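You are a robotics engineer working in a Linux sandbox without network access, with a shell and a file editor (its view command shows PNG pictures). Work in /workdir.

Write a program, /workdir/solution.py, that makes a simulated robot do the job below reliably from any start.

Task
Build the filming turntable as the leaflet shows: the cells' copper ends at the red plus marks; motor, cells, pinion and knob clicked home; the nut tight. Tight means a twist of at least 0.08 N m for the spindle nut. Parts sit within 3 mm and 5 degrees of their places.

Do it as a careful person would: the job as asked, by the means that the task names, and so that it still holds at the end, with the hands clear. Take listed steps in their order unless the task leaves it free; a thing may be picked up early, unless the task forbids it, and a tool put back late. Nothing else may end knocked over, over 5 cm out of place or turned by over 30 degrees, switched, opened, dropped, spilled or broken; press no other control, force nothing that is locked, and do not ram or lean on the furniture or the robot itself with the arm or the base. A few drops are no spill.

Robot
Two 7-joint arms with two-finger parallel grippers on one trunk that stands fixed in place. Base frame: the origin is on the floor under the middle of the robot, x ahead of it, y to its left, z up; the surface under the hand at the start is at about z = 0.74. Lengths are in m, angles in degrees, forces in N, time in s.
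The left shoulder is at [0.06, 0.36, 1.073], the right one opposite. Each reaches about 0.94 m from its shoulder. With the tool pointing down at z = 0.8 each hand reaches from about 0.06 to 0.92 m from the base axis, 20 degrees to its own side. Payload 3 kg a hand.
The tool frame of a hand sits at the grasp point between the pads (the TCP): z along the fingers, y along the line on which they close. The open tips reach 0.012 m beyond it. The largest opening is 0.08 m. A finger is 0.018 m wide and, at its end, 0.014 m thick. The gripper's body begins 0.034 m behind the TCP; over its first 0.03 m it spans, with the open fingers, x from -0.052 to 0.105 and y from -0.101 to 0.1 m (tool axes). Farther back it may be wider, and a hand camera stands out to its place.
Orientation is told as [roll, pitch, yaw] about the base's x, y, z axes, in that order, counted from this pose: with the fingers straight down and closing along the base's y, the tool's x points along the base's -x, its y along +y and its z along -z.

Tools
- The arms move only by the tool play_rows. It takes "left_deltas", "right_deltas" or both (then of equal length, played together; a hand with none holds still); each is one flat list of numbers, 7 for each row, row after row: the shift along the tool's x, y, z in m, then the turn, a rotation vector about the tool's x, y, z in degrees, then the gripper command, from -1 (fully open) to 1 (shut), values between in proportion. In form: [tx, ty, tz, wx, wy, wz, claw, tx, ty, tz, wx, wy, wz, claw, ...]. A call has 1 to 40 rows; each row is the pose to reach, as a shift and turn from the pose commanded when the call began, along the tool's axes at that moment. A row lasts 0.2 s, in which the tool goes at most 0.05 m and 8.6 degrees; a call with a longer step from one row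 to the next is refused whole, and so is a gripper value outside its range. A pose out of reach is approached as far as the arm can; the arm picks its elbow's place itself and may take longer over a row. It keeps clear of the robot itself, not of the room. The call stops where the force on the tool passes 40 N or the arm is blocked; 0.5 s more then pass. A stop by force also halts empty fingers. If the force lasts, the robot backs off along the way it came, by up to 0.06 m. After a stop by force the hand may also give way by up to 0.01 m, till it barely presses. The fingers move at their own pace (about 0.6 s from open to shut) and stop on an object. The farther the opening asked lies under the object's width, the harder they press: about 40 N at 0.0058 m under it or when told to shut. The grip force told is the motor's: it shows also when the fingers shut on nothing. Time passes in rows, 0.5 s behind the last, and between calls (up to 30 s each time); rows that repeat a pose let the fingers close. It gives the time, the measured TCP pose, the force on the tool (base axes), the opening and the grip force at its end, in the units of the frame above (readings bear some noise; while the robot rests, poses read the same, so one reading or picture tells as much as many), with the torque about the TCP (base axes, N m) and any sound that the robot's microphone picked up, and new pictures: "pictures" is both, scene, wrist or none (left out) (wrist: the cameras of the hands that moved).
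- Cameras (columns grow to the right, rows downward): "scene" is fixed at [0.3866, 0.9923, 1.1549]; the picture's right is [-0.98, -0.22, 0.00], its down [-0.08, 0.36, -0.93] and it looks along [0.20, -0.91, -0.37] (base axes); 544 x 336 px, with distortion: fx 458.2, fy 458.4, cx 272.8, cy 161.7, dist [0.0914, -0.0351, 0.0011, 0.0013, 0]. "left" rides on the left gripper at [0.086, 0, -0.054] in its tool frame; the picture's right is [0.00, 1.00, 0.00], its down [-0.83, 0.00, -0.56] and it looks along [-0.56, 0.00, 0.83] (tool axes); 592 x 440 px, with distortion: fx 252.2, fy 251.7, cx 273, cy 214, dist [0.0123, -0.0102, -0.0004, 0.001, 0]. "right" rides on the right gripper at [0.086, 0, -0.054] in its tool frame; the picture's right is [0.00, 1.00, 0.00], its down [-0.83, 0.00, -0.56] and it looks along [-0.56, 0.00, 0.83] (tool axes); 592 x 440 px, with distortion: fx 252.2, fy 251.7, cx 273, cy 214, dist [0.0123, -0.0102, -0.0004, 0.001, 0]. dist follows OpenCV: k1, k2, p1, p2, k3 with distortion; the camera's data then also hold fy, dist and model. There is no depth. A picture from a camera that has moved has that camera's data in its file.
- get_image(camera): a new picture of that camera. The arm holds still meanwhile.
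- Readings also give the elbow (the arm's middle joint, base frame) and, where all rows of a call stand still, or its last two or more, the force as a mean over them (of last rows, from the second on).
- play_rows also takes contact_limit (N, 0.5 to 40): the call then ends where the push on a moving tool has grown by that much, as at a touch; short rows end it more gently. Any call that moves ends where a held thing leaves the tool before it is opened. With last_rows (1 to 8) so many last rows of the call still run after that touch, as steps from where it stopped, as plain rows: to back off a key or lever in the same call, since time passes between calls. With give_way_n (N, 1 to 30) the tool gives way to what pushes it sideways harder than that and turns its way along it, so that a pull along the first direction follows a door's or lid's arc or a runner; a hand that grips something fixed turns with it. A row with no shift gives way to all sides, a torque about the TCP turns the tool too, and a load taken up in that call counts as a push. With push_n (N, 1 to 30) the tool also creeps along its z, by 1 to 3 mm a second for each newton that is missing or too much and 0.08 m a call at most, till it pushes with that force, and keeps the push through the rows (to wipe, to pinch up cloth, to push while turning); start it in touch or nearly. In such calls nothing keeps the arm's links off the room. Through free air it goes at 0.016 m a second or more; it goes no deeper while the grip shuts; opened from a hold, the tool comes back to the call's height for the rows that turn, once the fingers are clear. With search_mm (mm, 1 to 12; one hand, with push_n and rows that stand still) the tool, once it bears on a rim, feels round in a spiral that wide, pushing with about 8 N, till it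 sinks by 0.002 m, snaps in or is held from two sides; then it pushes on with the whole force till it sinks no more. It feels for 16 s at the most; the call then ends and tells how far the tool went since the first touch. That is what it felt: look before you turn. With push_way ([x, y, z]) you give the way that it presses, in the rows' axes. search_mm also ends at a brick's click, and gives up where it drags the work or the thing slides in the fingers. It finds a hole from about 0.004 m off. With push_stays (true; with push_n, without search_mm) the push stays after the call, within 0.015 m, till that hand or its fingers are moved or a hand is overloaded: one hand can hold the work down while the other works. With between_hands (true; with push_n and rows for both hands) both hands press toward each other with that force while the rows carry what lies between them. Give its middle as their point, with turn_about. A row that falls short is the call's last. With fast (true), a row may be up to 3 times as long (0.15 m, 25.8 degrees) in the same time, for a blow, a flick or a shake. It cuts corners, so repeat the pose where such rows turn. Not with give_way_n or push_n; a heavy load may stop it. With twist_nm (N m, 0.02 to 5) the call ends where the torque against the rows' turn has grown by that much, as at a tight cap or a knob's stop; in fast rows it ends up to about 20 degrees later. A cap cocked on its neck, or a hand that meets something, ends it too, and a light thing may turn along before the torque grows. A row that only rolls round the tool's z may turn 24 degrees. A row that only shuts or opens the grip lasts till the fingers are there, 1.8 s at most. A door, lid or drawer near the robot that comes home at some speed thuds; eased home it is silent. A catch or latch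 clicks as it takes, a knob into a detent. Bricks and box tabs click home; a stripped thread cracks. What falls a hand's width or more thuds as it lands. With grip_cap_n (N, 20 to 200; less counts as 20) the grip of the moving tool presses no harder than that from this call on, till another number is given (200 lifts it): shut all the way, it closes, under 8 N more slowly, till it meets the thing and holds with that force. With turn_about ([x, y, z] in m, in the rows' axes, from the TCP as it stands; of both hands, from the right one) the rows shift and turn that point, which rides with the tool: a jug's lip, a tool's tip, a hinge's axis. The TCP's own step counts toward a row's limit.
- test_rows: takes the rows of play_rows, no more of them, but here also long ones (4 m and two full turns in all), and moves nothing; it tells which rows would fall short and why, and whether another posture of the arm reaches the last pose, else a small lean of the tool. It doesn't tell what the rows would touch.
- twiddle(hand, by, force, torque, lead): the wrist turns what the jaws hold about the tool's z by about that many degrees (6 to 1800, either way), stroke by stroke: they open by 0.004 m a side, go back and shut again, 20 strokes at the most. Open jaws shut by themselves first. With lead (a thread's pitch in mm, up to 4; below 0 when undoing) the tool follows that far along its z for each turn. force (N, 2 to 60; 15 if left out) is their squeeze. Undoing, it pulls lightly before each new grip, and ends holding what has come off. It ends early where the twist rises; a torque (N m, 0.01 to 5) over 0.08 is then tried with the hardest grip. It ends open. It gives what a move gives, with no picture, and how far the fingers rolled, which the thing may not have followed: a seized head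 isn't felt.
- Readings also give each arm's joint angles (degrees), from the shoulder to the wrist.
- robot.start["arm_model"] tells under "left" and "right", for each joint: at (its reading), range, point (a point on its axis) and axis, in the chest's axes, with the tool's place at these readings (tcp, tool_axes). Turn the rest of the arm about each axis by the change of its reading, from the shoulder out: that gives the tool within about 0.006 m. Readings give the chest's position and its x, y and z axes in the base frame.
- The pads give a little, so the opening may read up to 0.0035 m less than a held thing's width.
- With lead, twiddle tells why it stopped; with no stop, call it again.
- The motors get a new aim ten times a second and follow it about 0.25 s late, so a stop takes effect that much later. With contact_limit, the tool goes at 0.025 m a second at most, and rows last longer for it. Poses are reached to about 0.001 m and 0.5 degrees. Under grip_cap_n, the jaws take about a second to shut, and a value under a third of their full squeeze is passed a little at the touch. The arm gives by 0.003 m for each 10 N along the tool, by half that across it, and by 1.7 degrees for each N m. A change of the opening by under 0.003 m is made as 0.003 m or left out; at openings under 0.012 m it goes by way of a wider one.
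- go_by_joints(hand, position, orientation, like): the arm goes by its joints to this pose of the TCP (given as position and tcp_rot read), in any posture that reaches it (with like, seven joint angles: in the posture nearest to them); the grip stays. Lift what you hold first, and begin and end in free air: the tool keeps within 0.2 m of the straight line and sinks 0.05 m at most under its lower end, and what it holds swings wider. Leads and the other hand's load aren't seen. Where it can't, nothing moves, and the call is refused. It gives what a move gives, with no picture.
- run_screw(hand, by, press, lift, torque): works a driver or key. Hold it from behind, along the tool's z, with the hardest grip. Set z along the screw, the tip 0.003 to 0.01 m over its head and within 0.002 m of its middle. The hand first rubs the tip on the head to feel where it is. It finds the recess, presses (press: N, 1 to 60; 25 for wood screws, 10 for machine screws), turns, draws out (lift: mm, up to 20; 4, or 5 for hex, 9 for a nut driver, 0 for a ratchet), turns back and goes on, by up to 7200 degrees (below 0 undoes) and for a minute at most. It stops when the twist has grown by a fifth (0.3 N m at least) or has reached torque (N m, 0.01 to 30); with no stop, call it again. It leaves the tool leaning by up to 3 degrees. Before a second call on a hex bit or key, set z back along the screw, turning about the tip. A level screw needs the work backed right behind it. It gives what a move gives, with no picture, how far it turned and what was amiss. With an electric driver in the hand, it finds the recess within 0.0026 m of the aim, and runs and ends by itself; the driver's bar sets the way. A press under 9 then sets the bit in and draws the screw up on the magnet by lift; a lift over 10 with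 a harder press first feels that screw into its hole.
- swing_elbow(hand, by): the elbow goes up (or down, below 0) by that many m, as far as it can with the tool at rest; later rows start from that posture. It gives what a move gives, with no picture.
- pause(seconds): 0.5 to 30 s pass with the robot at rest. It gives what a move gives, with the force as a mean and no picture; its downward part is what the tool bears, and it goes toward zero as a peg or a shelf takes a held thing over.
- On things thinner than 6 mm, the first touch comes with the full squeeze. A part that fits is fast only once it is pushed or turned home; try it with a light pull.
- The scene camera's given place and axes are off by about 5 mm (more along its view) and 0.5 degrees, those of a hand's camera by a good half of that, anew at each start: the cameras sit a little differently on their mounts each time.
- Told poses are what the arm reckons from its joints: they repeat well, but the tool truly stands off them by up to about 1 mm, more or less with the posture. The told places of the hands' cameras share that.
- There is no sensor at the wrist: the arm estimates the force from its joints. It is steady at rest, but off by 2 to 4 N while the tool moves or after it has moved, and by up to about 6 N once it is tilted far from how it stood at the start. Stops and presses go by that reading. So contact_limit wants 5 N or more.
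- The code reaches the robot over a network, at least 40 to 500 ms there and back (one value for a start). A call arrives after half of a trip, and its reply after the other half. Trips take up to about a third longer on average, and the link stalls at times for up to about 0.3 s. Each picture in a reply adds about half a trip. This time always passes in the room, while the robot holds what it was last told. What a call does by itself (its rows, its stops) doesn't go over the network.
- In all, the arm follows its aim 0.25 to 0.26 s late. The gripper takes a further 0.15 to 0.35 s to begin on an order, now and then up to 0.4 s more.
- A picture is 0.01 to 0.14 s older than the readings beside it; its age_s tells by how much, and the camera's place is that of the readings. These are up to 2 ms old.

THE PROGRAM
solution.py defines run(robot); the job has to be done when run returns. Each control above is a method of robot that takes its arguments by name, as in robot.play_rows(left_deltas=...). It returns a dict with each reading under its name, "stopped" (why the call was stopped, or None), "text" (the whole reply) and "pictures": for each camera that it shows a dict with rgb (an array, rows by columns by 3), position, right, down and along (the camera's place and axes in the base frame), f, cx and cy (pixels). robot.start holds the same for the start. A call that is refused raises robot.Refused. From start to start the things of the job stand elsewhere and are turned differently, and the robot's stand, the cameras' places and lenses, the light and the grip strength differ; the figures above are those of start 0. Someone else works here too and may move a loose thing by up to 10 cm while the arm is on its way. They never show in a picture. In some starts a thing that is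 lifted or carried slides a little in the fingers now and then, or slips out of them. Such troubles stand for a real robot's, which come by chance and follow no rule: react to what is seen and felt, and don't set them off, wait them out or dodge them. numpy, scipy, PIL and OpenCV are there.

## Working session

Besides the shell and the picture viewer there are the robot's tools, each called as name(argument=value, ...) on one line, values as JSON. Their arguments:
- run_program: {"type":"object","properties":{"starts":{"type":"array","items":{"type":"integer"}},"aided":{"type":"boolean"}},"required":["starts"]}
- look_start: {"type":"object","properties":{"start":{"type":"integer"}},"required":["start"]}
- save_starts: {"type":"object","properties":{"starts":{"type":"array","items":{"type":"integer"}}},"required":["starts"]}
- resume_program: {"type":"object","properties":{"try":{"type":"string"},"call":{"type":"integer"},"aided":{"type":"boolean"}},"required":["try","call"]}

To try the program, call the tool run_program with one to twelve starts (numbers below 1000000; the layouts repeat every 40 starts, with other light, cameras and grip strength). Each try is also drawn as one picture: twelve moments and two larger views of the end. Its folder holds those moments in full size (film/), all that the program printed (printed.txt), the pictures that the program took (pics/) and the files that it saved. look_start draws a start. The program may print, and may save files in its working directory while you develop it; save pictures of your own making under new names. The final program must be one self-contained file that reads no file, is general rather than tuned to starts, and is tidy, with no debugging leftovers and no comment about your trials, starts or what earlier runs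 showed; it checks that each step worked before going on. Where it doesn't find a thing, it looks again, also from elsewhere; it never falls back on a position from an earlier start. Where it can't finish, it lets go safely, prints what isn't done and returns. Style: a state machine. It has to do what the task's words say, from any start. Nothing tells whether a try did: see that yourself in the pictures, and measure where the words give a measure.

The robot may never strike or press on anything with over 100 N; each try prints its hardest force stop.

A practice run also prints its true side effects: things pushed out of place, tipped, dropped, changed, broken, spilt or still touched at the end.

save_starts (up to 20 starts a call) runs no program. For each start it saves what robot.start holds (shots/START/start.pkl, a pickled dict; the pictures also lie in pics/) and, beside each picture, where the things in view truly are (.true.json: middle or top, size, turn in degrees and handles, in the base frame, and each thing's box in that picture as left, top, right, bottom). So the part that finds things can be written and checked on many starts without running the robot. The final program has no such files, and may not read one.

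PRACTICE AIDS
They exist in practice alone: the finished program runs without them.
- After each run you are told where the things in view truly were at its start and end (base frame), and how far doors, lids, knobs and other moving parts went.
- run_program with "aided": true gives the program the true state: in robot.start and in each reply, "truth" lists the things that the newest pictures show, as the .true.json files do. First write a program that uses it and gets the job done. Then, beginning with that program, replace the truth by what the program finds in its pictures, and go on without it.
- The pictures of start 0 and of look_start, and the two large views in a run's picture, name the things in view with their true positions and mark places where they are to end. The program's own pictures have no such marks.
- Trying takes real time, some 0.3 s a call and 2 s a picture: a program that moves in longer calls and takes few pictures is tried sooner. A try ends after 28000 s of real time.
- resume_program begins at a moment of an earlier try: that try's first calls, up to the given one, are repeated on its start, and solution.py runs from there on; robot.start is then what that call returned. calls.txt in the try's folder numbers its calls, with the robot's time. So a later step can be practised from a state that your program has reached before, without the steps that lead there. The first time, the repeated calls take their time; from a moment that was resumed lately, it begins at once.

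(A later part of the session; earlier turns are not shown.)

```bash
cd /workdir; cat src/10_geometry.py; cat src/30_vision.py
```

```text
"""Builds the filming turntable from the kit, in the order of its leaflet.

The hand cameras find the housing, the board and the parts by fitting solid models to the
pictures. A state machine then takes each part through: look, pick, carry, seat, check.
Lengths are in millimetres and angles in degrees; frames are 4 x 4 matrices.
"""
import copy
import itertools
from dataclasses import dataclass
from enum import Enum, auto
from functools import cached_property, lru_cache

import cv2
import numpy as np
from scipy.spatial.transform import Rotation

X, Y, Z = np.eye(3)
TABLE_Z = 740.0
BOARD_Z = TABLE_Z + 8.0


# ---------------------------------------------------------------------------------------------
# Frames
# ---------------------------------------------------------------------------------------------

def unit(v):
    return v / np.maximum(np.linalg.norm(v, axis=-1, keepdims=True), 1e-12)


def turn(vector):
    """Rotation matrix of a rotation vector in degrees."""
    return cv2.Rodrigues(np.radians(np.asarray(vector, float)))[0]


def turn_vector(rotation):
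    return Rotation.from_matrix(rotation).as_rotvec(degrees=True)


def angle_between(a, b):
    return np.degrees(np.arccos(np.clip(unit(a) @ unit(b), -1, 1)))


def swing(a, b):
    """The shortest rotation that takes direction a to direction b."""
    axis = np.cross(a, b)
    if np.linalg.norm(axis) < 1e-9:
        axis = np.cross(a, X if abs(unit(a)[0]) < 0.9 else Y)
    return turn(unit(axis) * angle_between(a, b))


def frame(place=(0, 0, 0), rotation=None):
    result = np.eye(4)
    result[:3, 3] = place
    if rotation is not None:
        result[:3, :3] = rotation
    return result


def level_frame(x, y, z, yaw=0.0):
    return frame((x, y, z), turn(Z * yaw))


def axis_frame(place, axis):
    """A frame for a round thing: its z is the given axis, and its y is level."""
    return frame(place, turn(Z * heading(axis)) @ turn(Y * angle_between(axis, Z)))


def inverse(pose):
    return frame(-pose[:3, :3].T @ pose[:3, 3], pose[:3, :3].T)


def carry(pose, points):
    return np.asarray(points, float) @ pose[:3, :3].T + pose[:3, 3]


def shifted(pose, shift):
    return frame(pose[:3, 3] + shift, pose[:3, :3])


def nudged(pose, change):
    """The pose shifted along its own axes by change[:3] and turned about them by change[3:]."""
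    return pose @ frame(change[:3], turn(change[3:6]))


def lattice(step, *halves):
    """Points a step apart that fill a box of these half widths."""
    lines = [step * np.arange(-round(half / step), round(half / step) + 1) for half in halves]
    return np.array(list(itertools.product(*lines)), float)


def distinct(things, apart, count, place=lambda point: point):
    """The first few of the things whose places keep apart from each other."""
    chosen = []
    for thing in things:
        if len(chosen) < count and all(np.linalg.norm(place(thing) - place(other)) > apart for other in chosen):
            chosen.append(thing)
    return chosen


def heading(vector):
    return np.degrees(np.arctan2(vector[..., 1], vector[..., 0]))


def wrap(angle, middle=0.0):
    return (angle - middle + 180) % 360 - 180 + middle


def ramp(value, low, high):
    """0 at low, 1 at high, and linear in between."""
    return np.clip((value - low) / (high - low), 0, 1)


# ---------------------------------------------------------------------------------------------
# Solids, and what a camera sees of them
# ---------------------------------------------------------------------------------------------

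SKIN = 0.15
CORNERS = np.array(list(itertools.product((-1, 1), repeat=3)))


def midpoints(half, spacing):
    count = max(1, int(round(2 * half / spacing)))
    return (np.arange(count) + 0.5) * 2 * half / count - half, 2 * half / count


def slab(origin, rays, half):
    rays = np.where(np.abs(rays) < 1e-9, 1e-9, rays)
    a, b = (-half - origin) / rays, (half - origin) / rays
    return np.minimum(a, b), np.maximum(a, b)


class Round:
    """A cylinder or tube along z, with the paint of its side and of its ends."""

    def __init__(self, radius, low, high, side='grey', ends=None, bore=0.0, at=(0, 0), bevel=0.0,
                 toothed=False):
        self.pose = frame((*at, (low + high) / 2))
        self.radius, self.bore, self.bevel, self.sharpness = radius, bore, bevel, 0.3 if toothed else 1.0
        self.half = np.array([radius, radius, (high - low) / 2])
        self.paint, self.ends = side, ends or side

    @staticmethod
    def ring(radius, spacing):
        count = max(10, int(2 * np.pi * radius / spacing))
        angle = 2 * np.pi * (np.arange(count) + 0.5) / count
        return np.column_stack([np.cos(angle), np.sin(angle), 0 * angle]), 2 * np.pi * radius / count

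    def creases(self, spacing):
        """Points on the sharp edges, and the piece of edge that each stands for."""
        for radius, weight in ((0 if self.bevel else self.radius, self.sharpness), (self.bore, 1.0)):
            out, step = self.ring(radius, spacing)
            for sign in (-1, 1) if radius else ():
                yield out * radius + Z * sign * self.half, np.cross(Z, out) * step * weight

    def outline(self, eye, spacing):
        """The same for the lines along which the side and the rounded rims turn away from the eye."""
        for end in (-Z, Z) if self.bevel else ():
            out, step = self.ring(self.radius, spacing)
            core = out * (self.radius - self.bevel) + end * (self.half[2] - self.bevel)
            outward, endward = np.sum((eye - core) * out, axis=1)[:, None], ((eye - core) @ end)[:, None]
            normal = unit(np.abs(endward) * out * (outward * endward < 0) + np.abs(outward) * end)
            yield core + (self.bevel - SKIN / 2) * normal, np.cross(Z, out) * step
        far = np.hypot(eye[0], eye[1])
        if far > self.radius and self.half[2] > 0.5:
            heights, step = midpoints(self.half[2] - self.bevel, spacing)
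            for sign in (-1, 1):
                angle = np.arctan2(eye[1], eye[0]) + sign * np.arccos(self.radius / far)
                foot = self.radius * np.array([np.cos(angle), np.sin(angle), 0])
                yield foot + heights[:, None] * Z, np.tile(Z * step, (len(heights), 1))

    def faces(self, spacing):
        """Points on the surface, the area vector of each, and their paint."""
        heights, rise = midpoints(self.half[2], spacing)
        for radius, sign, paint in ((self.radius, 1, self.paint), (self.bore, -1, 'black')):
            out, step = self.ring(radius, spacing)
            for z in heights if radius else ():
                yield out * radius + Z * z, sign * out * step * rise, paint
        radii, width = midpoints((self.radius - self.bore) / 2, spacing)
        for radius in radii + (self.radius + self.bore) / 2:
            out, step = self.ring(radius, spacing)
            for sign in (-1, 1):
                yield out * radius + Z * sign * self.half, 0 * out + Z * sign * step * width, self.ends

    def hit(self, origin, rays):
        """How far each ray goes till it meets the solid."""
        a = np.maximum(rays[:, 0] ** 2 + rays[:, 1] ** 2, 1e-12)
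        b, c = rays[:, :2] @ origin[:2], origin[:2] @ origin[:2]

        def crossing(radius):
            root = b * b - a * (c - radius * radius)
            width = np.sqrt(np.maximum(root, 0))
            return np.where(root > 0, (-b - width) / a, np.inf), (-b + width) / a

        skin = SKIN + 0.45 * self.bevel
        near, far = slab(origin[2], rays[:, 2], max(self.half[2] - skin, 0.01))
        enter, leave = crossing(self.radius - skin)
        near, far = np.maximum(near, enter), np.minimum(far, leave)
        if self.bore:
            enter, leave = crossing(self.bore + SKIN)
            near = np.where((near > enter) & (near < leave), leave, near)
        return np.where((near < far) & (near > 0), near, np.inf)

    def encloses(self, points, skin):
        out = np.hypot(points[:, 0], points[:, 1])
        return (out < self.radius - skin) & (out > self.bore + skin) & (np.abs(points[:, 2]) < self.half[2] - skin)


class Block:
    """A box, given by its extent along x, y and z in a frame."""

    def __init__(self, xs, ys, zs, paint='grey', within=None):
        extent = np.array([xs, ys, zs], float)
        self.pose = (np.eye(4) if within is None else within) @ frame(extent.mean(axis=1))
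        self.half, self.paint = np.abs(extent[:, 1] - extent[:, 0]) / 2, paint

    def creases(self, spacing):
        for k, axis in enumerate((X, Y, Z)):
            places, step = midpoints(self.half[k], spacing)
            for corner in CORNERS[CORNERS[:, k] > 0] * self.half * (1 - axis):
                yield corner + places[:, None] * axis, np.tile(axis * step, (len(places), 1))

    def outline(self, eye, spacing):
        return ()

    def faces(self, spacing):
        for k, axis in enumerate((X, Y, Z)):
            us, du = midpoints(self.half[k - 1], spacing)
            vs, dv = midpoints(self.half[k - 2], spacing)
            grid = np.zeros((len(us) * len(vs), 3))
            grid[:, k - 1], grid[:, k - 2] = np.repeat(us, len(vs)), np.tile(vs, len(us))
            for sign in (-1, 1):
                yield grid + sign * self.half * axis, 0 * grid + sign * axis * du * dv, self.paint

    def hit(self, origin, rays):
        near, far = slab(origin, rays, np.maximum(self.half - SKIN, 0.01))
        near, far = np.maximum.reduce(near.T.copy()), np.minimum.reduce(far.T.copy())
        return np.where((near < far) & (near > 0), near, np.inf)

    def encloses(self, points, skin):
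        return np.all(np.abs(points) < self.half - skin, axis=1)


class Shape:
    """A rigid thing made of cylinders and boxes; spacing and patch set how finely it is sampled."""

    def __init__(self, solids, spacing=1.5, patch=2.5):
        self.solids, self.spacing, self.patch = solids, spacing, patch
        self.inward = [inverse(solid.pose) for solid in solids]

    def at(self, pose):
        """Its solids, moved to a pose."""
        solids = [copy.copy(solid) for solid in self.solids]
        for solid in solids:
            solid.pose = pose @ solid.pose
        return solids

    @staticmethod
    def gather(items):
        moved = [(carry(s.pose, p), v @ s.pose[:3, :3].T) for s, (p, v) in items]
        return tuple(np.concatenate([m[k] for m in moved] + [np.empty((0, 3))]) for k in (0, 1))

    @cached_property
    def creases(self):
        return self.gather((s, c) for s in self.solids for c in s.creases(self.spacing))

    @cached_property
    def faces(self):
        faces = [(s, f) for s in self.solids for f in s.faces(self.patch) if f[2] != 'mirror']
        paints = np.concatenate([[list(PAINTS).index(f[2])] * len(f[0]) for _, f in faces])
        return *self.gather((s, f[:2]) for s, f in faces), paints

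    @cached_property
    def cloud(self):
        return np.vstack([self.creases[0], self.faces[0]])

    @cached_property
    def radius(self):
        return np.linalg.norm(self.cloud, axis=1).max()

    @cached_property
    def flat(self):
        return np.ptp(self.cloud[:, 2]) < self.radius / 2

    def depth(self, eye, rays):
        """How far each ray from the eye goes till it meets the shape."""
        first = np.full(len(rays), np.inf)
        for solid, inward in zip(self.solids, self.inward):
            middle = solid.pose[:3, 3] - eye
            near = np.flatnonzero((rays @ middle) ** 2 > middle @ middle - solid.half @ solid.half)
            if len(near):
                met = solid.hit(carry(inward, eye), rays[near] @ inward[:3, :3].T)
                first[near] = np.minimum(first[near], met)
        return first

    def encloses(self, points, skin):
        """Which of the points lie deeper than the skin within the shape."""
        return np.any([solid.encloses(carry(inward, points), skin)
                       for solid, inward in zip(self.solids, self.inward)], axis=0)

    def hides(self, eye, points):
        """Which of the points the shape covers, as seen from the eye."""
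        reach = np.linalg.norm(points - eye, axis=1)
        return self.depth(eye, (points - eye) / reach[:, None]) < reach - 0.1

    def edges(self, eye):
        """The edges that the eye sees: points, and the piece of edge at each."""
        outline = self.gather((solid, line) for solid, inward in zip(self.solids, self.inward)
                              for line in solid.outline(carry(inward, eye), self.spacing))
        points, pieces = (np.vstack(pair) for pair in zip(self.creases, outline))
        seen = ~self.hides(eye, points)
        return points[seen], pieces[seen]

    def surface(self, eye):
        """The surface that the eye sees: points, the area that each shows, and their paint."""
        spots, areas, paints = self.faces
        shown = np.sum(areas * unit(eye - spots), axis=1)
        seen = np.flatnonzero(shown > 0)
        seen = seen[~self.hides(eye, spots[seen])]
        return spots[seen], shown[seen], paints[seen]


# ---------------------------------------------------------------------------------------------
# Pictures
# ---------------------------------------------------------------------------------------------

# Middle and spread of each paint in (log red/green, log blue/green, log brightness).
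PAINTS = {
    'board': ((-0.28, 0.20, -0.55), (0.08, 0.06, 0.6)),
    'table': ((0.19, -0.23, -0.4), (0.06, 0.06, 0.6)),
    'grey': ((0.01, 0.02, -0.4), (0.08, 0.08, 0.6)),
    'steel': ((0.01, 0.03, -0.8), (0.1, 0.1, 0.8)),
    'black': ((0.0, 0.07, -1.6), (0.12, 0.11, 0.4)),
    'navy': ((-0.29, 0.5, -1.4), (0.2, 0.22, 0.55)),
    'red': ((1.0, 0.0, -1.2), (0.3, 0.12, 0.55)),
    'blue': ((-0.48, 0.7, -1.05), (0.2, 0.2, 0.55)),
    'green': ((-0.72, -0.48, -1.35), (0.23, 0.19, 0.55)),
    'brass': ((0.25, -0.85, -1.0), (0.15, 0.3, 0.6)),
    'copper': ((0.46, -0.63, -1.1), (0.15, 0.22, 0.55)),
    'orange': ((0.7, -0.6, -1.1), (0.22, 0.25, 0.55)),
}
GROUNDS, NEUTRALS = ('board', 'table'), ('grey', 'steel', 'black')
MISTAKEN_FOR = {'red': ('orange', 'brass'), 'orange': ('red', 'brass'), 'brass': ('red', 'orange'),
                'navy': ('steel', 'black')}
EDGE_WAYS = 8
EDGE_VARIANCE = 3.0


def sample(image, pixels):
    pixels = pixels.astype(np.float32)
    return cv2.remap(image, pixels[..., 0], pixels[..., 1], cv2.INTER_LINEAR)


class Lens:
    """What is learnt about a hand camera: how it sits off its told place, and its white."""

    def __init__(self):
        self.error = np.zeros(6)
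        self.white = np.full(3, 200.0)
        self.known = False


class View:
    """A picture from a hand camera, freed of distortion."""

    def __init__(self, picture, lens, tool, opening):
        self.lens, self.tool, self.opening = lens, tool, opening
        self.backdrop, self.lines = {}, False       # where a known thing has each paint, and its edges
        axes = np.column_stack([picture[name] for name in ('right', 'down', 'along')])
        self.told = frame(1000 * np.array(picture['position']), Rotation.from_matrix(axes).as_matrix())
        self.focal = np.array([picture['f'], picture.get('fy', picture['f'])])
        self.centre = np.array([picture['cx'], picture['cy']], float)
        self.size = picture['rgb'].shape[1::-1]
        matrix = np.diag([*self.focal, 1])
        matrix[:2, 2] = self.centre
        maps = cv2.initUndistortRectifyMap(matrix, np.array(picture.get('dist', [0.0] * 5), float),
                                           None, matrix, self.size, cv2.CV_32FC1)
        self.image = cv2.remap(picture['rgb'].astype(np.float32), *maps, cv2.INTER_CUBIC,
                               borderMode=cv2.BORDER_REPLICATE).clip(0, 255)
        self.renew()

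    def renew(self):
        """Takes over what is now known about the lens."""
        self.pose = nudged(self.told, self.lens.error)
        self.eye = self.pose[:3, 3]
        for name in ('clear', 'layers'):
            self.__dict__.pop(name, None)

    def flatten(self, points):
        """Pixels of points that are given in the camera's frame."""
        return points[..., :2] / np.maximum(points[..., 2:], 1) * self.focal + self.centre

    def pixels(self, points):
        return self.flatten(carry(inverse(self.pose), points))

    def index(self, pixels):
        return (np.clip(pixels[..., 1] + 0.5, 0, self.size[1] - 1).astype(int),
                np.clip(pixels[..., 0] + 0.5, 0, self.size[0] - 1).astype(int))

    def beside(self, shape, pose):
        """1 at the pixels that the shape leaves free."""
        rows, columns = np.mgrid[1:self.size[1]:3, 1:self.size[0]:3]
        flat = (np.column_stack([columns.ravel(), rows.ravel()]) - self.centre) / self.focal
        camera = inverse(pose) @ self.pose
        rays = unit(np.column_stack([flat, np.ones(len(flat))])) @ camera[:3, :3].T
        free = np.isinf(shape.depth(camera[:3, 3], rays))
        free = cv2.resize(free.reshape(rows.shape).astype(np.uint8), self.size)
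        return cv2.erode(free, np.ones((5, 5)), borderValue=0)

    @cached_property
    def clear(self):
        """1 at the pixels that the hand leaves free."""
        return self.beside(Shape(HAND_BODY.solids + fingers(self.opening)), self.tool).astype(np.float32)

    def without(self, shape, pose):
        """The same view, but blind where the shape is."""
        view = copy.copy(self)
        view.renew()
        view.clear = self.clear * self.beside(shape, pose)
        return view

    def against(self, shape, pose):
        """The same view, in which the shape's own edges and paints are no evidence of anything else."""
        view = copy.copy(self)
        view.__dict__.pop('layers', None)
        view.backdrop = {paint: 1 - self.beside(Shape([solid for solid in shape.solids if solid.paint == paint]), pose)
                         for paint in {solid.paint for solid in shape.solids} & set(PAINTS)}
        view.backdrop['grey'] = view.backdrop['grey'] > view.backdrop.get('black', 0)
        points, pieces = shape.edges(carry(inverse(pose), self.eye))
        ends = self.pixels(carry(pose, np.stack([points - pieces / 2, points + pieces / 2], axis=1)))
        view.lines = cv2.polylines(np.zeros(self.size[::-1], np.uint8), np.int32(ends + 0.5), False, 1, 2)
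        return view

    def colours(self):
        logs = np.log(cv2.GaussianBlur(self.image, (0, 0), 0.7) / self.lens.white + 0.05)
        return np.dstack([logs[..., 0] - logs[..., 1], logs[..., 2] - logs[..., 1], logs.mean(axis=2)])

    def likeness(self):
        """For each paint and pixel: from -1 where it is surely something else to 1 where it is that."""
        colour = self.colours().transpose(2, 0, 1).astype(np.float32)
        chance = np.array([(1 + sum(((c - m) / s) ** 2 for c, m, s in zip(colour, *paint)) / 4) ** -3
                           for paint in PAINTS.values()])
        named = dict(zip(PAINTS, chance))
        least = 0.02 + sum(named[name] * there for name, there in self.backdrop.items())
        rival = np.array([least + sum(named[other] for other in GROUNDS if other != name)
                          + 0.25 * sum(named[other] for other in MISTAKEN_FOR.get(name, ()))
                          for name in PAINTS])
        likeness = (chance - rival) / (chance + rival)
        glare = 1.3 * ramp(self.image.max(axis=2), 225, 250) - 1
        likeness[len(GROUNDS):] = np.maximum(likeness[len(GROUNDS):], glare)
        return likeness

    @cached_property
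    def layers(self):
        """How well, in percent, each pixel suits an edge of each direction and each paint."""
        logs = np.log(cv2.GaussianBlur(self.image, (0, 0), 0.8) + 25)
        dx, dy = (cv2.Sobel(logs, cv2.CV_32F, k, 1 - k, scale=1 / 8) for k in (1, 0))
        xx, xy, yy = ((a * b).mean(axis=2) for a, b in ((dx, dx), (dx, dy), (dy, dy)))
        strongest = cv2.dilate(xx + yy, np.ones((5, 5))) + 0.02 ** 2
        edges = [cv2.GaussianBlur(((yy - xx) * np.cos(a) - 2 * xy * np.sin(a)) / strongest, (0, 0), 0.7)
                 for a in np.arange(EDGE_WAYS, dtype=np.float32) * 2 * np.pi / EDGE_WAYS]
        edges = np.clip(edges, 0, np.where(self.lines, 0.2, 0.8).astype(np.float32)) * 1.6 - 0.3
        return (np.concatenate([edges, self.likeness()]) * (100 * self.clear)).astype(np.int8)

    def paint(self, name):
        return self.layers[EDGE_WAYS + list(PAINTS).index(name)] / np.float32(100)

    def agreement(self, shape, pose, shifts, cover=None):
        """The evidence for the shape at the pose moved by each shift, and the most it could be."""
        eye = carry(inverse(pose), self.eye)
        local = inverse(self.pose) @ pose
        points, pieces = shape.edges(eye)
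        spots, areas, paints = shape.surface(eye)
        along = self.flatten(carry(local, points + pieces)) - self.flatten(carry(local, points))
        way = np.rint(np.arctan2(along[:, 1], along[:, 0]) / np.pi * EDGE_WAYS).astype(int) % EDGE_WAYS
        lengths = np.linalg.norm(np.cross(pieces, unit(points - eye)), axis=1)
        points = np.vstack([points, spots])
        weights = np.r_[lengths, max(2.5 / shape.radius, 0.06) * areas]
        whole = weights.sum()
        if cover is not None:
            weights *= ~cover.hides(self.eye, carry(pose, points))
        points = carry(local, points)
        x, y, z = np.float32(points.T)[:, None] + np.float32(self.pose[:3, :3].T @ shifts.T)[:, :, None]
        columns, rows = ((along / z.clip(1) * float(focal) + float(centre + 0.5)).clip(0, size - 1).astype(np.int32)
                         for along, focal, centre, size in zip((x, y), self.focal, self.centre, self.size))
        cells = (np.int32(np.r_[way, EDGE_WAYS + paints]) * self.size[1] + rows) * self.size[0] + columns
        most = 0.4 * whole + 0.6 * weights @ self.clear[self.index(self.flatten(points))]
        return self.layers.take(cells) @ np.float32(weights / 100), most

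    def find_edges(self, shape, pose, reach, cover=None):
        """Where the picture has the shape's edges: model points, pixels, normals and weights."""
        points, pieces = shape.edges(carry(inverse(pose), self.eye))
        pixels = self.pixels(carry(pose, points))
        along = self.pixels(carry(pose, points + 0.1 * pieces)) - pixels
        weights = np.minimum(10 * np.linalg.norm(along, axis=1), 4) * self.clear[self.index(pixels)]
        if cover is not None:
            weights *= ~cover.hides(self.eye, carry(pose, points))
        along = unit(along)
        normals = along[:, ::-1] * (-1, 1)
        steps = np.arange(-2 * np.ceil(reach) - 3, 2 * np.ceil(reach) + 4) / 2
        line = pixels[:, None] + steps[:, None] * normals[:, None]
        profile = sum(sample(self.image, line + k * along[:, None]) for k in (-1.2, 0, 1.2)) / 3
        slope = np.linalg.norm(profile[:, 4:] + profile[:, 3:-1] - profile[:, 1:-3] - profile[:, :-4], axis=2)
        before, here, after, steps = slope[:, :-2], slope[:, 1:-1], slope[:, 2:], steps[3:-3]
        merit = (here > before) * (here >= after) * np.sqrt(here) * np.exp(-(steps / reach) ** 2)
        best = np.arange(len(points)), merit.argmax(axis=1)
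        bend = np.maximum(2 * here[best] - before[best] - after[best], 1e-6)
        offsets = steps[best[1]] + np.clip((after[best] - before[best]) / bend / 4, -0.25, 0.25)
        weights *= (merit[best] > 0) * ramp(here[best], 10, 50)
        return points, pixels + offsets[:, None] * normals, normals, weights


def fit(shape, views, place, doubt, reaches=(3, 2, 1.5, 1.5), cover=None):
    """The parameters for which the shape's edges lie best on those of the pictures.

    place(parameters, view) is the shape's pose, and doubt tells how far from 0 each may well be.
    """
    doubt = np.array(doubt, float)
    parameters = np.zeros(len(doubt))
    for reach in reaches:
        found = [view.find_edges(shape, place(parameters, view), reach, cover) for view in views]
        weights = np.concatenate([edge[3] for edge in found])

        def misses(trial):
            return np.concatenate([
                np.sum((view.pixels(carry(place(trial, view), points)) - pixels) * normals, axis=1)
                for view, (points, pixels, normals, _) in zip(views, found)])

        miss = misses(parameters)
        slopes = np.column_stack([(misses(parameters + 0.01 * way) - miss) / 0.01
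                                  for way in np.eye(len(doubt))])
        step = np.zeros(len(doubt))
        for _ in range(5):
            trust = weights / (1 + ((miss + slopes @ step) / (0.35 * reach)) ** 2) ** 2 / EDGE_VARIANCE
            step = -np.linalg.solve(slopes.T @ (trust[:, None] * slopes) + np.diag(doubt ** -2),
                                    slopes.T @ (trust * miss) + parameters / doubt ** 2)
        parameters = parameters + step
    return parameters
```

```bash
cd /workdir; cat src/35_find.py; cat src/45_scene.py
```

```text
# ---------------------------------------------------------------------------------------------
# Finding things in pictures
# ---------------------------------------------------------------------------------------------

CELL_SIZE = 2.0
PLAN = np.stack(np.meshgrid(np.arange(240, 1020, CELL_SIZE), np.arange(-700, 720, CELL_SIZE),
                            indexing='ij'), axis=-1)


def balance_white(views):
    """Sets the white of the views' lens so that board and table have their known colours."""
    for _ in range(3):
        colours = np.vstack([view.colours()[view.clear > 0][::7] for view in views])
        known = np.array([PAINTS[name][0] for name in ('board', 'table')])
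        casts = [np.median(colours[np.linalg.norm(colours[:, :2] - paint[:2], axis=1) < 0.2] - paint, axis=0)
                 for paint in known]
        red, blue, light = np.nan_to_num(np.mean(casts, axis=0))
        views[0].lens.white = views[0].lens.white * np.exp(np.array([red, 0, blue]) + light)
    for view in views:
        view.renew()


def from_above(views, layer, z):
    """The mean of a layer of the views on a level plane."""
    points = np.dstack([PLAN, np.full(PLAN.shape[:2], z)])
    total, weight = 0.0, 1e-9
    for view in views:
        pixels = view.pixels(points)
        share = sample(view.clear, pixels) * unit(view.eye - points)[..., 2] ** 4
        total, weight = total + share * sample(np.float32(layer(view)), pixels), weight + share
    return np.float32(total / weight)


def disc_mean(plan, radius):
    offsets = np.arange(-int(radius / CELL_SIZE), int(radius / CELL_SIZE) + 1) * CELL_SIZE
    disc = (np.hypot(*np.meshgrid(offsets, offsets)) <= radius).astype(np.float32)
    return cv2.filter2D(plan, -1, disc / disc.sum())


def peaks(plan, count, apart, least):
    """The places of the highest peaks of a plan."""
    plan = plan.copy()
    for _ in range(count):
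        cell = np.unravel_index(plan.argmax(), plan.shape)
        if plan[cell] < least:
            return
        yield PLAN[cell]
        plan[np.linalg.norm(PLAN - PLAN[cell], axis=2) < apart] = -np.inf


@dataclass
class Sighting:
    """How well a shape at a pose agrees with pictures: in all, and as a share of the most possible."""
    evidence: float
    quality: float
    pose: np.ndarray

    @property
    def merit(self):
        return self.evidence * max(self.quality, 0.01)


def match(shape, views, poses, shifts, cover=None):
    """For each pose, the best of its shifts; the best of these first."""
    found = []
    for pose in poses:
        evidence, most = map(sum, zip(*(view.agreement(shape, pose, shifts, cover) for view in views)))
        best = evidence.argmax()
        found.append(Sighting(evidence[best], evidence[best] / max(most, 1), shifted(pose, shifts[best])))
    return sorted(found, key=lambda sighting: -sighting.evidence)


def best_views(views, point, count, radius=20.0):
    """Those of the views that show the surroundings of a point, the nearest and steepest first."""
    around = point + lattice(radius / 1.4, radius / 1.4, radius / 1.4, 0)
    worth = [view.clear[view.index(view.pixels(around))].mean() ** 3
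             * unit(view.eye - point)[2] / np.linalg.norm(view.eye - point) for view in views]
    return [views[k] for k in np.argsort(worth)[::-1][:count] if worth[k] > 0.15 * max(worth)]


def spot_housing(views):
    """The housing's pose to within a few millimetres, or None."""
    white = from_above(views, lambda view: np.minimum(view.paint('grey'), view.colours()[..., 2] + 1),
                       BOARD_Z + 25)
    found = []
    for x, y in peaks(2 * disc_mean(white, 88) - 1.8 * disc_mean(white, 120), 3, 100, 0.2):
        near = best_views(views, np.array([x, y, BOARD_Z]), 1, 80)
        middle = match(RIM, near, [frame((x, y, BOARD_Z))], lattice(2, 24, 24, 8))[0].pose
        found += match(HOUSING, near, [middle @ level_frame(0, 0, 0, yaw) for yaw in range(0, 360, 3)],
                       lattice(1.5, 1.5, 1.5, 0))[:1]
    best = max(found, key=lambda sighting: sighting.evidence, default=None)
    return best.pose if best and best.quality > 0.15 else None


def calibrate(views, housing):
    """Finds how the views' camera sits on its mount; gives the housing's pose as it then shows."""
    lens = views[0].lens
    equations, offsets = [np.diag([0, 0, 1, 0.1, 0.1, 0.1])], [np.zeros(6)]
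    housing = shifted(housing, Z * (BOARD_Z - housing[2, 3]))
    for view in views:
        seen = match(RIM, [view], [housing], lattice(2, 18, 18, 12))[0].pose
        equations.append(np.hstack([np.eye(3), -view.pose[:3, :3]]))
        offsets.append(seen[:3, 3] - housing[:3, 3])
    rough = np.linalg.lstsq(np.vstack(equations), np.concatenate(offsets), rcond=None)[0]
    housing, lens.error = shifted(housing, rough[:3] * (1, 1, 0)), lens.error + np.r_[rough[3:], 0, 0, 0]
    for view in views:
        view.renew()
    housing = match(HOUSING, views, [housing @ level_frame(0, 0, 0, yaw) for yaw in range(-4, 5)],
                    lattice(1, 0, 0, 0))[0].pose

    def placed(values):
        return housing @ level_frame(*values[6:10])

    def apparent(values, view):
        wobble = values[10 + 3 * views.index(view):][:3]
        camera = shifted(nudged(view.told, lens.error + values[:6]), wobble)
        return view.pose @ inverse(camera) @ placed(values)

    values = fit(HOUSING, views, apparent, [5, 5, 5, 0.5, 0.5, 0.5, 9, 9, 0.5, 3] + [0.3] * 3 * len(views),
                 reaches=(4, 3, 2, 2, 1.5, 1.5))
    lens.error = lens.error + values[:6]
    for view in views:
        view.renew()
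    return placed(values)


def spot_board(views, housing):
    """The board's pose. Its cradles and forks tell which end is which."""
    blue = from_above(views, lambda view: view.paint('board'), BOARD_Z)
    solid = cv2.morphologyEx((blue > 0).astype(np.uint8), cv2.MORPH_OPEN, np.ones((7, 7)))
    near = np.linalg.norm(PLAN - housing[:2, 3], axis=2) < 650
    (x, y), (length, width), yaw = cv2.minAreaRect(PLAN[(solid > 0) & near].astype(np.float32))
    yaw += 90 * (length > width)
    rough = match(HOLDERS, views, [level_frame(x, y, BOARD_Z, yaw + extra) for extra in (-1, 0, 1, 179, 180, 181)],
                  lattice(2, 16, 16, 0))[0].pose
    values = fit(HOLDERS, views, lambda v, view: rough @ level_frame(v[0], v[1], 0, v[2]), [5, 5, 2])
    return rough @ level_frame(values[0], values[1], 0, values[2])


def directions(apart, most=180):
    """Directions about so many degrees apart, up to an angle from z."""
    for tilt in np.arange(0, most + 0.01, apart):
        count = max(1, round(360 * np.sin(np.radians(tilt)) / apart))
        for yaw in np.arange(count) * 360 / count:
            yield turn(Z * yaw) @ turn(Y * tilt) @ Z


def rate(shape, views, pose, cover=None):
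    return match(shape, views, [pose], np.zeros((1, 3)), cover)[0]


def polish(shape, views, pose, doubt=(3, 3, 3, 10, 10), cover=None):
    """The pose of a round thing, fitted to its edges."""
    return nudged(pose, np.r_[fit(shape, views, lambda v, _: nudged(pose, np.r_[v, 0]), doubt, cover=cover), 0])


def surroundings(centre):
    """The shifts from a roughly known place at which a part is looked for."""
    return lattice(2, 14, 14, 10) + Z * max(TABLE_Z + 13 - centre[2], 0)


def sinking(shape, pose, board):
    """How deep a shape at this pose would reach into the board or the table."""
    points = carry(pose, shape.cloud[::3])
    over_board = np.all(np.abs(carry(inverse(board), points)[:, :2]) < SLAB.solids[0].half[:2] - 8, axis=1)
    return np.max(np.where(over_board, BOARD_Z, TABLE_Z) - points[:, 2])


def spot_part(kind, views, centre):
    """The best sighting of a part near a roughly known place, taking it to rest level."""
    axes = [turn(Z * yaw) @ X for yaw in range(0, 180 if kind.reversible else 360, 15)] if kind.lies else [Z]
    pose = match(kind.shape, views, [axis_frame(centre, axis) for axis in axes], surroundings(centre))[0].pose
    return match(kind.shape, views, [pose], lattice(0.7, 2, 2, 2))[0]


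def find_pose(kind, views, centre, cover, board):
    """The best sighting of a part near a roughly known place, however it lies."""
    shape = kind.shape
    apart = min(22.5, 300 / shape.radius)
    most = 4 * apart if shape.flat else 90

    def likeliest(sightings, count):
        ranked = sorted(sightings, key=lambda seen: -seen.evidence * (1 - 0.1 * (seen.pose[2, 2] < -0.5))
                        * ramp(sinking(shape, seen.pose, board), 14, 1.5))
        return distinct(ranked, 3, count, lambda seen: seen.pose[:3, 2:] * (400 / apart, 1))

    def scan(place, apart, shifts):
        axes = list(directions(apart, most))
        axes += [-axis for axis in axes if axis[2] > 0.1 and not (kind.reversible or kind.blinds)]
        return match(shape, views, [axis_frame(place, axis) for axis in axes], shifts, cover)

    starts = [spot_part(kind, views, centre)] + scan(centre, min(2 * most / 3, 45), surroundings(centre))
    places = distinct([start.pose[:3, 3] for start in likeliest(starts, 5)], 6, 3)
    found = []
    for rough in likeliest([seen for place in places
                            for seen in likeliest(scan(place, apart, lattice(2, 6, 6, 6)), 5)], 8):
        pose = rough.pose
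        for lean, step in ((apart / 2, 1.5), (apart / 2, 1), (apart / 4, 0.5)):
            leans = [pose @ frame(0, swing(Z, axis)) for axis in directions(lean, lean)]
            pose = match(shape, views, leans, lattice(step, 2 * step, 2 * step, 2 * step), cover)[0].pose
        found.append(rate(shape, views, polish(shape, views, pose, cover=cover), cover))
    best, = likeliest(found, 1)
    centre, axis = best.pose[:3, 3], best.pose[:3, 2]
    if kind.reversible and axis[2] < 0:
        axis = -axis

    # Parts mostly rest level, so a slant has to show clearly.
    level = axis_frame(centre, axis * (1, 1, 0) if kind.lies else Z)
    level = match(shape, views, [level], lattice(0.5, 1.5, 1.5, 1.5), cover)[0].pose
    level = polish(shape, views, level, (3, 3, 3, 10 if kind.lies else 0.01, 0.01), cover)
    flat = rate(shape, views, level, cover)
    if flat.evidence > 0.88 * best.evidence and angle_between(level[:3, 2], axis) < 16:
        best, axis = flat, level[:3, 2] if kind.lies else Z
    return Sighting(best.evidence, best.quality, axis_frame(best.pose[:3, 3], axis))


def follow(shape, views, pose, cover, reach, height, tilt):
    """The sighting of a thing that is within the reach of the pose; height and tilt are as doubtful as given."""
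    shifts = lattice(reach / 5, reach, reach, height)
    scores = sum(view.agreement(shape, pose, shifts, cover)[0] for view in views)
    rough = shifted(pose, shifts[np.argmax(scores * (1 - 0.03 * np.linalg.norm(shifts, axis=1)))])

    def place(values, _=None):
        return frame(rough[:3, 3] + values[:3], turn(values[3:]) @ rough[:3, :3])

    return rate(shape, views, place(fit(shape, views, place, (1.5, 1.5, height, tilt, tilt, 3), cover=cover)), cover)


def slid(held, x, z, pitch):
    """A part's pose in the tool's frame, changed in the ways that the pads allow."""
    return frame(held[:3, 3] + (x, 0, z), turn(Y * pitch) @ held[:3, :3])


def squared(seen, meant):
    """The pose in the tool's frame that a part takes as the pads shut on it."""
    x, _, z = seen[:3, 3] - meant[:3, 3]
    return slid(meant, x, z, turn_vector(swing(meant[:3, 2], seen[:3, 2]))[1])


def follow_held(shape, views, held):
    """The pose of a part in the tool's frame: as it was, unless the views show that it has slid."""
    def quality(pose):
        return np.mean([rate(shape, [view], view.tool @ pose).quality for view in views])

    shifts, found = lattice(0.5, 0, 0, 9), []
    shows_pitch = shape.radius > 14
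    for pitch in range(-20, 21, 4) if shows_pitch else (0,):
        scores = sum(view.agreement(shape, view.tool @ slid(held, 0, 0, pitch), shifts @ view.tool[:3, :3].T)[0]
                     for view in views)
        scores = scores * (1 - 0.02 * np.linalg.norm(shifts, axis=1) - 0.01 * abs(pitch))
        found.append((scores.max(), *shifts[scores.argmax(), ::2], pitch))
    rough, doubt = np.array(max(found)[1:]), (0.05, 1, 2 if shows_pitch else 0.05)
    _, z, pitch = rough + fit(shape, views, lambda v, view: view.tool @ slid(held, *rough + v), doubt)
    moved = slid(held, 0, z, pitch * (abs(pitch) > 3 + 60 / shape.radius))
    return moved if quality(moved) > max(quality(held) + 0.09, 0.12) else held


# ---------------------------------------------------------------------------------------------
# What is known of the bench
# ---------------------------------------------------------------------------------------------

@dataclass(eq=False)
class Part:
    kind: Kind
    pose: np.ndarray
    troubles: int = 0
    fumbles: int = 0            # failed picks since it was last drawn aside
    shifts: int = 0             # how often it has been set down elsewhere
    looks: tuple = ()           # the tool's poses from which it has been looked at


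@dataclass(eq=False)
class Seat:
    kind: Kind
    pose: np.ndarray            # in the housing's frame
    taken: bool = False
    clicks: int = 0             # less pops, heard while its part was put in
    tight: bool = False         # its part has been felt to be screwed tight
    forced: int = 0             # how often its part has been given the last push or turn
    balks: int = 0              # how often a part did not go in


class Scene:
    """The board, the housing with what has been built into it, and the loose parts."""

    def __init__(self, board, housing, shoulders):
        self.board, self.housing, self.assembly, self.loose = board, housing, HOUSING, []
        self.seats = [Seat(kind, pose) for kind in LEAFLET_ORDER for pose in kind.seats]
        self.vain = {kind: [] for kind in LEAFLET_ORDER}        # places that proved not to hold it
        on_board = carry(inverse(board), np.dstack([PLAN, PLAN[..., 0] * 0]))
        reach = np.min([np.linalg.norm(PLAN - shoulder[:2], axis=2) for shoulder in shoulders], axis=0)
        self.bench = ((reach < 920) & (PLAN[..., 0] > 300) & (on_board[..., 0] > BENCH_FRONT + 35)
                      & (on_board[..., 0] < 270) & (np.abs(on_board[..., 1]) < BENCH_HALF - 60))

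    def free_seats(self, kind):
        return [seat for seat in self.seats if seat.kind is kind and not seat.taken]

    def next_kind(self):
        return next((seat.kind for seat in self.seats if not seat.taken), None)

    def build(self, part, seat):
        self.loose.remove(part)
        seat.taken = True
        self.assembly = Shape(self.assembly.solids + seat.kind.shape.at(seat.pose), HOUSING.spacing, HOUSING.patch)

    def in_housing(self, place, radius=130):
        return np.linalg.norm((place - self.housing[:3, 3])[:2]) < radius

    def has_room(self, kind, pose):
        """Whether a part could really lie there, as it would not reach into the bench or the housing."""
        cloud = carry(inverse(self.housing) @ pose, kind.shape.cloud)
        return sinking(kind.shape, pose, self.board) < 5 and self.assembly.encloses(cloud, 1.5).mean() < 0.1

    def doubt(self, kind, places):
        """How often each place has proved not to hold the kind."""
        return sum((np.linalg.norm(places[..., :2] - vain[:2], axis=-1) < 15 for vain in self.vain[kind]), 0)

    def parts(self, kind):
        """The loose parts of a kind, the least doubtful first."""
        return sorted((part for part in self.loose if part.kind is kind),
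                      key=lambda part: self.doubt(kind, part.pose[:3, 3]))

    def worst_doubt(self, kind):
        """The doubt about the last of the parts that the kind's free seats need; infinite if that is missing."""
        last = self.parts(kind)[len(self.free_seats(kind)) - 1:]
        return self.doubt(kind, last[0].pose[:3, 3]) if last else np.inf

    def rename(self, part, kind):
        """The part has proved to be of this kind. True if the one that was taken for that may be the other."""
        others = [other for other in self.loose if other.kind is kind]
        for other in others:
            other.kind = part.kind
        part.kind = kind
        return any(not self.doubt(other.kind, other.pose[:3, 3]) for other in others)

    def refresh_around(self, part, views):
        for other in self.loose:
            if other is not part and np.linalg.norm((other.pose - part.pose)[:3, 3]) < 70:
                seen = spot_part(other.kind, views, other.pose[:3, 3])
                if seen.quality > 0.2 and np.linalg.norm((seen.pose - part.pose)[:3, 3]) > 12:
                    other.pose = seen.pose

    def follow_housing(self, views):
        """Takes over the housing's pose from close views. False if they don't show it near where it was."""
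        def search(pose, step, most):
            turns = [pose @ level_frame(0, 0, 0, 1.2 * step * k) for k in range(-most, most + 1)]
            return match(self.assembly, views, turns, lattice(step, 5 * step, 5 * step, 0))[0]

        known = level_frame(*self.housing[:2, 3], BOARD_Z, heading(self.housing[:3, 0]))
        near, far = search(known, 1, 2), search(search(known, 2.5, 4).pose, 0.7, 2)
        rough = (far if far.evidence > 1.08 * near.evidence else near).pose
        pose = nudged(rough, fit(self.assembly, views, lambda v, _: nudged(rough, v), (2, 2, 0.7, 0.2, 0.2, 1)))
        if rate(self.assembly, views, pose).quality < 0.22:
            return False
        self.housing = pose
        return True

    def find_housing(self, views):
        """The same from far views, wherever it has gone."""
        if not self.follow_housing(best_views(views, self.housing[:3, 3], 3, 80)):
            housing = spot_housing(views)
            if housing is None:
                return False
            self.housing = housing
        return True

    def fixtures(self):
        return SLAB.at(self.board) + HOLDERS.at(self.board)

    def solids(self, without=None):
        parts = [part for part in self.loose if part is not without]
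        return (self.fixtures() + self.assembly.at(self.housing)
                + [solid for part in parts for solid in part.kind.shape.at(part.pose)])

    def cover(self, centre, without=None):
        """What might hide a thing at this place."""
        return Shape([solid for solid in self.solids(without)
                      if np.linalg.norm(solid.pose[:3, 3] - centre) < np.linalg.norm(solid.half) + 60])

    def terrain(self, without=None):
        return Terrain(self.solids(without) + LEAFLET.at(self.board) + WALLS.at(self.board))

    def blobs(self, kind, views, count):
        """The places where the kind's paint stands out most, apart from things that are known."""
        family = NEUTRALS if kind.paint in NEUTRALS else (kind.paint,)
        fixed = self.fixtures() + self.assembly.at(self.housing) + LEAFLET.at(self.board)
        known = Shape([solid for solid in fixed if solid.paint in (*family, 'many')]
                      + [solid for part in self.loose for solid in part.kind.shape.at(part.pose)])
        plan = from_above(views, lambda view: view.paint(kind.paint).clip(0) * view.beside(known, np.eye(4)),
                          BOARD_Z + 8)
        radius = kind.shape.solids[0].radius
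        plan = disc_mean(plan, radius) - disc_mean(plan, 2 * radius + 6)
        plan *= self.bench * 0.5 ** self.doubt(kind, PLAN)
        least = max(0.06, 0.3 * plan.max())
        return [np.array([x, y, BOARD_Z + 6]) for x, y in peaks(plan, count, kind.shape.radius + radius, least)]

    def sight(self, kind, views, place):
        """The sighting of a part at a blob. In the housing it may lie higher up along the line of sight."""
        views = best_views(views, place, 2)
        rises = (0, 20, 40) if self.in_housing(place) else (0,)
        sight = views[0].eye - place
        return max((spot_part(kind, views, place + sight * rise / sight[2]) for rise in rises),
                   key=lambda sighting: sighting.evidence)

    def search_housing(self, kind, views):
        """The best sighting of a part in or on the housing, where it may make no blob."""
        terrain, spots = self.terrain(), carry(self.housing, lattice(3, 126, 90, 0))
        spots[:, 2] = terrain.widened[(*terrain.cells(spots).T, 3)] + np.ptp(kind.shape.cloud[:, 2]) / 2
        spots = np.vstack([spots] + [(self.housing @ seat.pose)[:3, 3] + lattice(1.5, 3, 3, 9)
                                     for seat in self.free_seats(kind)])
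        middle, scores = self.housing[:3, 3] + Z * 25, -np.inf
        for axis in directions(30, 90 if kind.reversible else 180):
            pose = axis_frame(middle, axis)
            scores = np.maximum(scores, sum(view.agreement(kind.shape, pose, spots - middle)[0] for view in views))
        scores = (scores - np.median(scores)) * 0.7 ** self.doubt(kind, spots)
        return max((find_pose(kind, views, place, self.cover(place), self.board)
                    for place in distinct(spots[np.argsort(-scores)], 20, 3)),
                   key=lambda seen: self.has_room(kind, seen.pose) * seen.merit
                   * 0.7 ** self.doubt(kind, seen.pose[:3, 3]))

    def take_stock(self, views):
        """Finds the loose parts anew: one kind after another, and the look-alikes together."""
        self.loose = []
        plain = sorted(set(LEAFLET_ORDER) - set(LOOK_ALIKES), key=lambda kind: -kind.shape.radius)
        for group in [[kind] for kind in plain] + [LOOK_ALIKES]:
            wanted = [kind for kind in group for _ in self.free_seats(kind)]
            kind = self.next_kind() if self.next_kind() in group else group[0]
            places = self.blobs(kind, views, len(wanted)) if wanted else []
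            seen = [{kind: self.sight(kind, views, place) for kind in set(wanted)} for place in places]
            kinds = max(itertools.permutations(wanted, len(seen)),
                        key=lambda kinds: sum(sightings[kind].quality - 0.1 * self.doubt(kind, place)
                                              for sightings, kind, place in zip(seen, kinds, places)))
            self.loose += [Part(kind, sightings[kind].pose) for sightings, kind in zip(seen, kinds)]


class Terrain:
    """The height of all things as seen from above, widened by each of the margins."""

    CORNER, SIZE = PLAN[0, 0].astype(int), (PLAN[-1, -1] - PLAN[0, 0]).astype(int)
    MARGINS = (1, 2, 4, 8, 14)
    CROWDING = np.array([np.inf, 7.0, 2.0, 1.0, 0.3, 0.0])

    def __init__(self, solids):
        heights = np.full(self.SIZE, TABLE_Z, np.float32)
        for solid in solids:
            middle, reach = solid.pose[:2, 3], (np.abs(solid.pose[:3, :3]) @ solid.half)[:2] + 1
            (x0, y0), (x1, y1) = self.cells(middle - reach), self.cells(middle + reach)
            ground = np.mgrid[x0:x1, y0:y1].reshape(2, -1).T + self.CORNER - middle
            eye, inward = np.array([*middle, 1e6]), inverse(solid.pose)
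            rays = np.column_stack([ground / 1e6, np.full(len(ground), -1.0)]) @ inward[:3, :3].T
            tops = 1e6 - solid.hit(carry(inward, eye), rays).reshape(x1 - x0, y1 - y0)
            heights[x0:x1, y0:y1] = np.maximum(heights[x0:x1, y0:y1], tops)
        self.heights, widened = heights, []
        for more in np.diff(self.MARGINS, prepend=0):
            heights = cv2.dilate(heights, cv2.getStructuringElement(cv2.MORPH_ELLIPSE, (2 * more + 1,) * 2))
            widened.append(heights)
        self.widened = np.dstack(widened)

    def cells(self, points):
        return np.clip(points[..., :2] - self.CORNER + 0.5, 0, self.SIZE - 1).astype(int)

    def covers(self, points):
        return self.heights[tuple(self.cells(points).T)] > points[:, 2]

    def gaps(self, poses, cloud):
        """For each pose and margin, how far the cloud stays above everything."""
        points = cloud @ poses[:, :3, :3].transpose(0, 2, 1) + poses[:, None, :3, 3]
        cells = self.cells(points)
        return (points[..., 2:] - self.widened[cells[..., 0], cells[..., 1]]).min(axis=1)

    def crowding(self, poses, cloud):
        """A cost for each pose: infinite where the cloud would touch, 0 where it has ample room."""
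        return self.CROWDING[np.sum(self.gaps(poses, cloud) > 0.7, axis=1)]

    def free_spots(self, radius):
        """Places on the board that have nothing within the radius."""
        flat = np.uint8(np.abs(self.heights - BOARD_Z) < 0.5)
        room = cv2.distanceTransform(flat, cv2.DIST_L2, 5)[::20, ::20]
        return np.argwhere(room > radius) * 20 + self.CORNER
```

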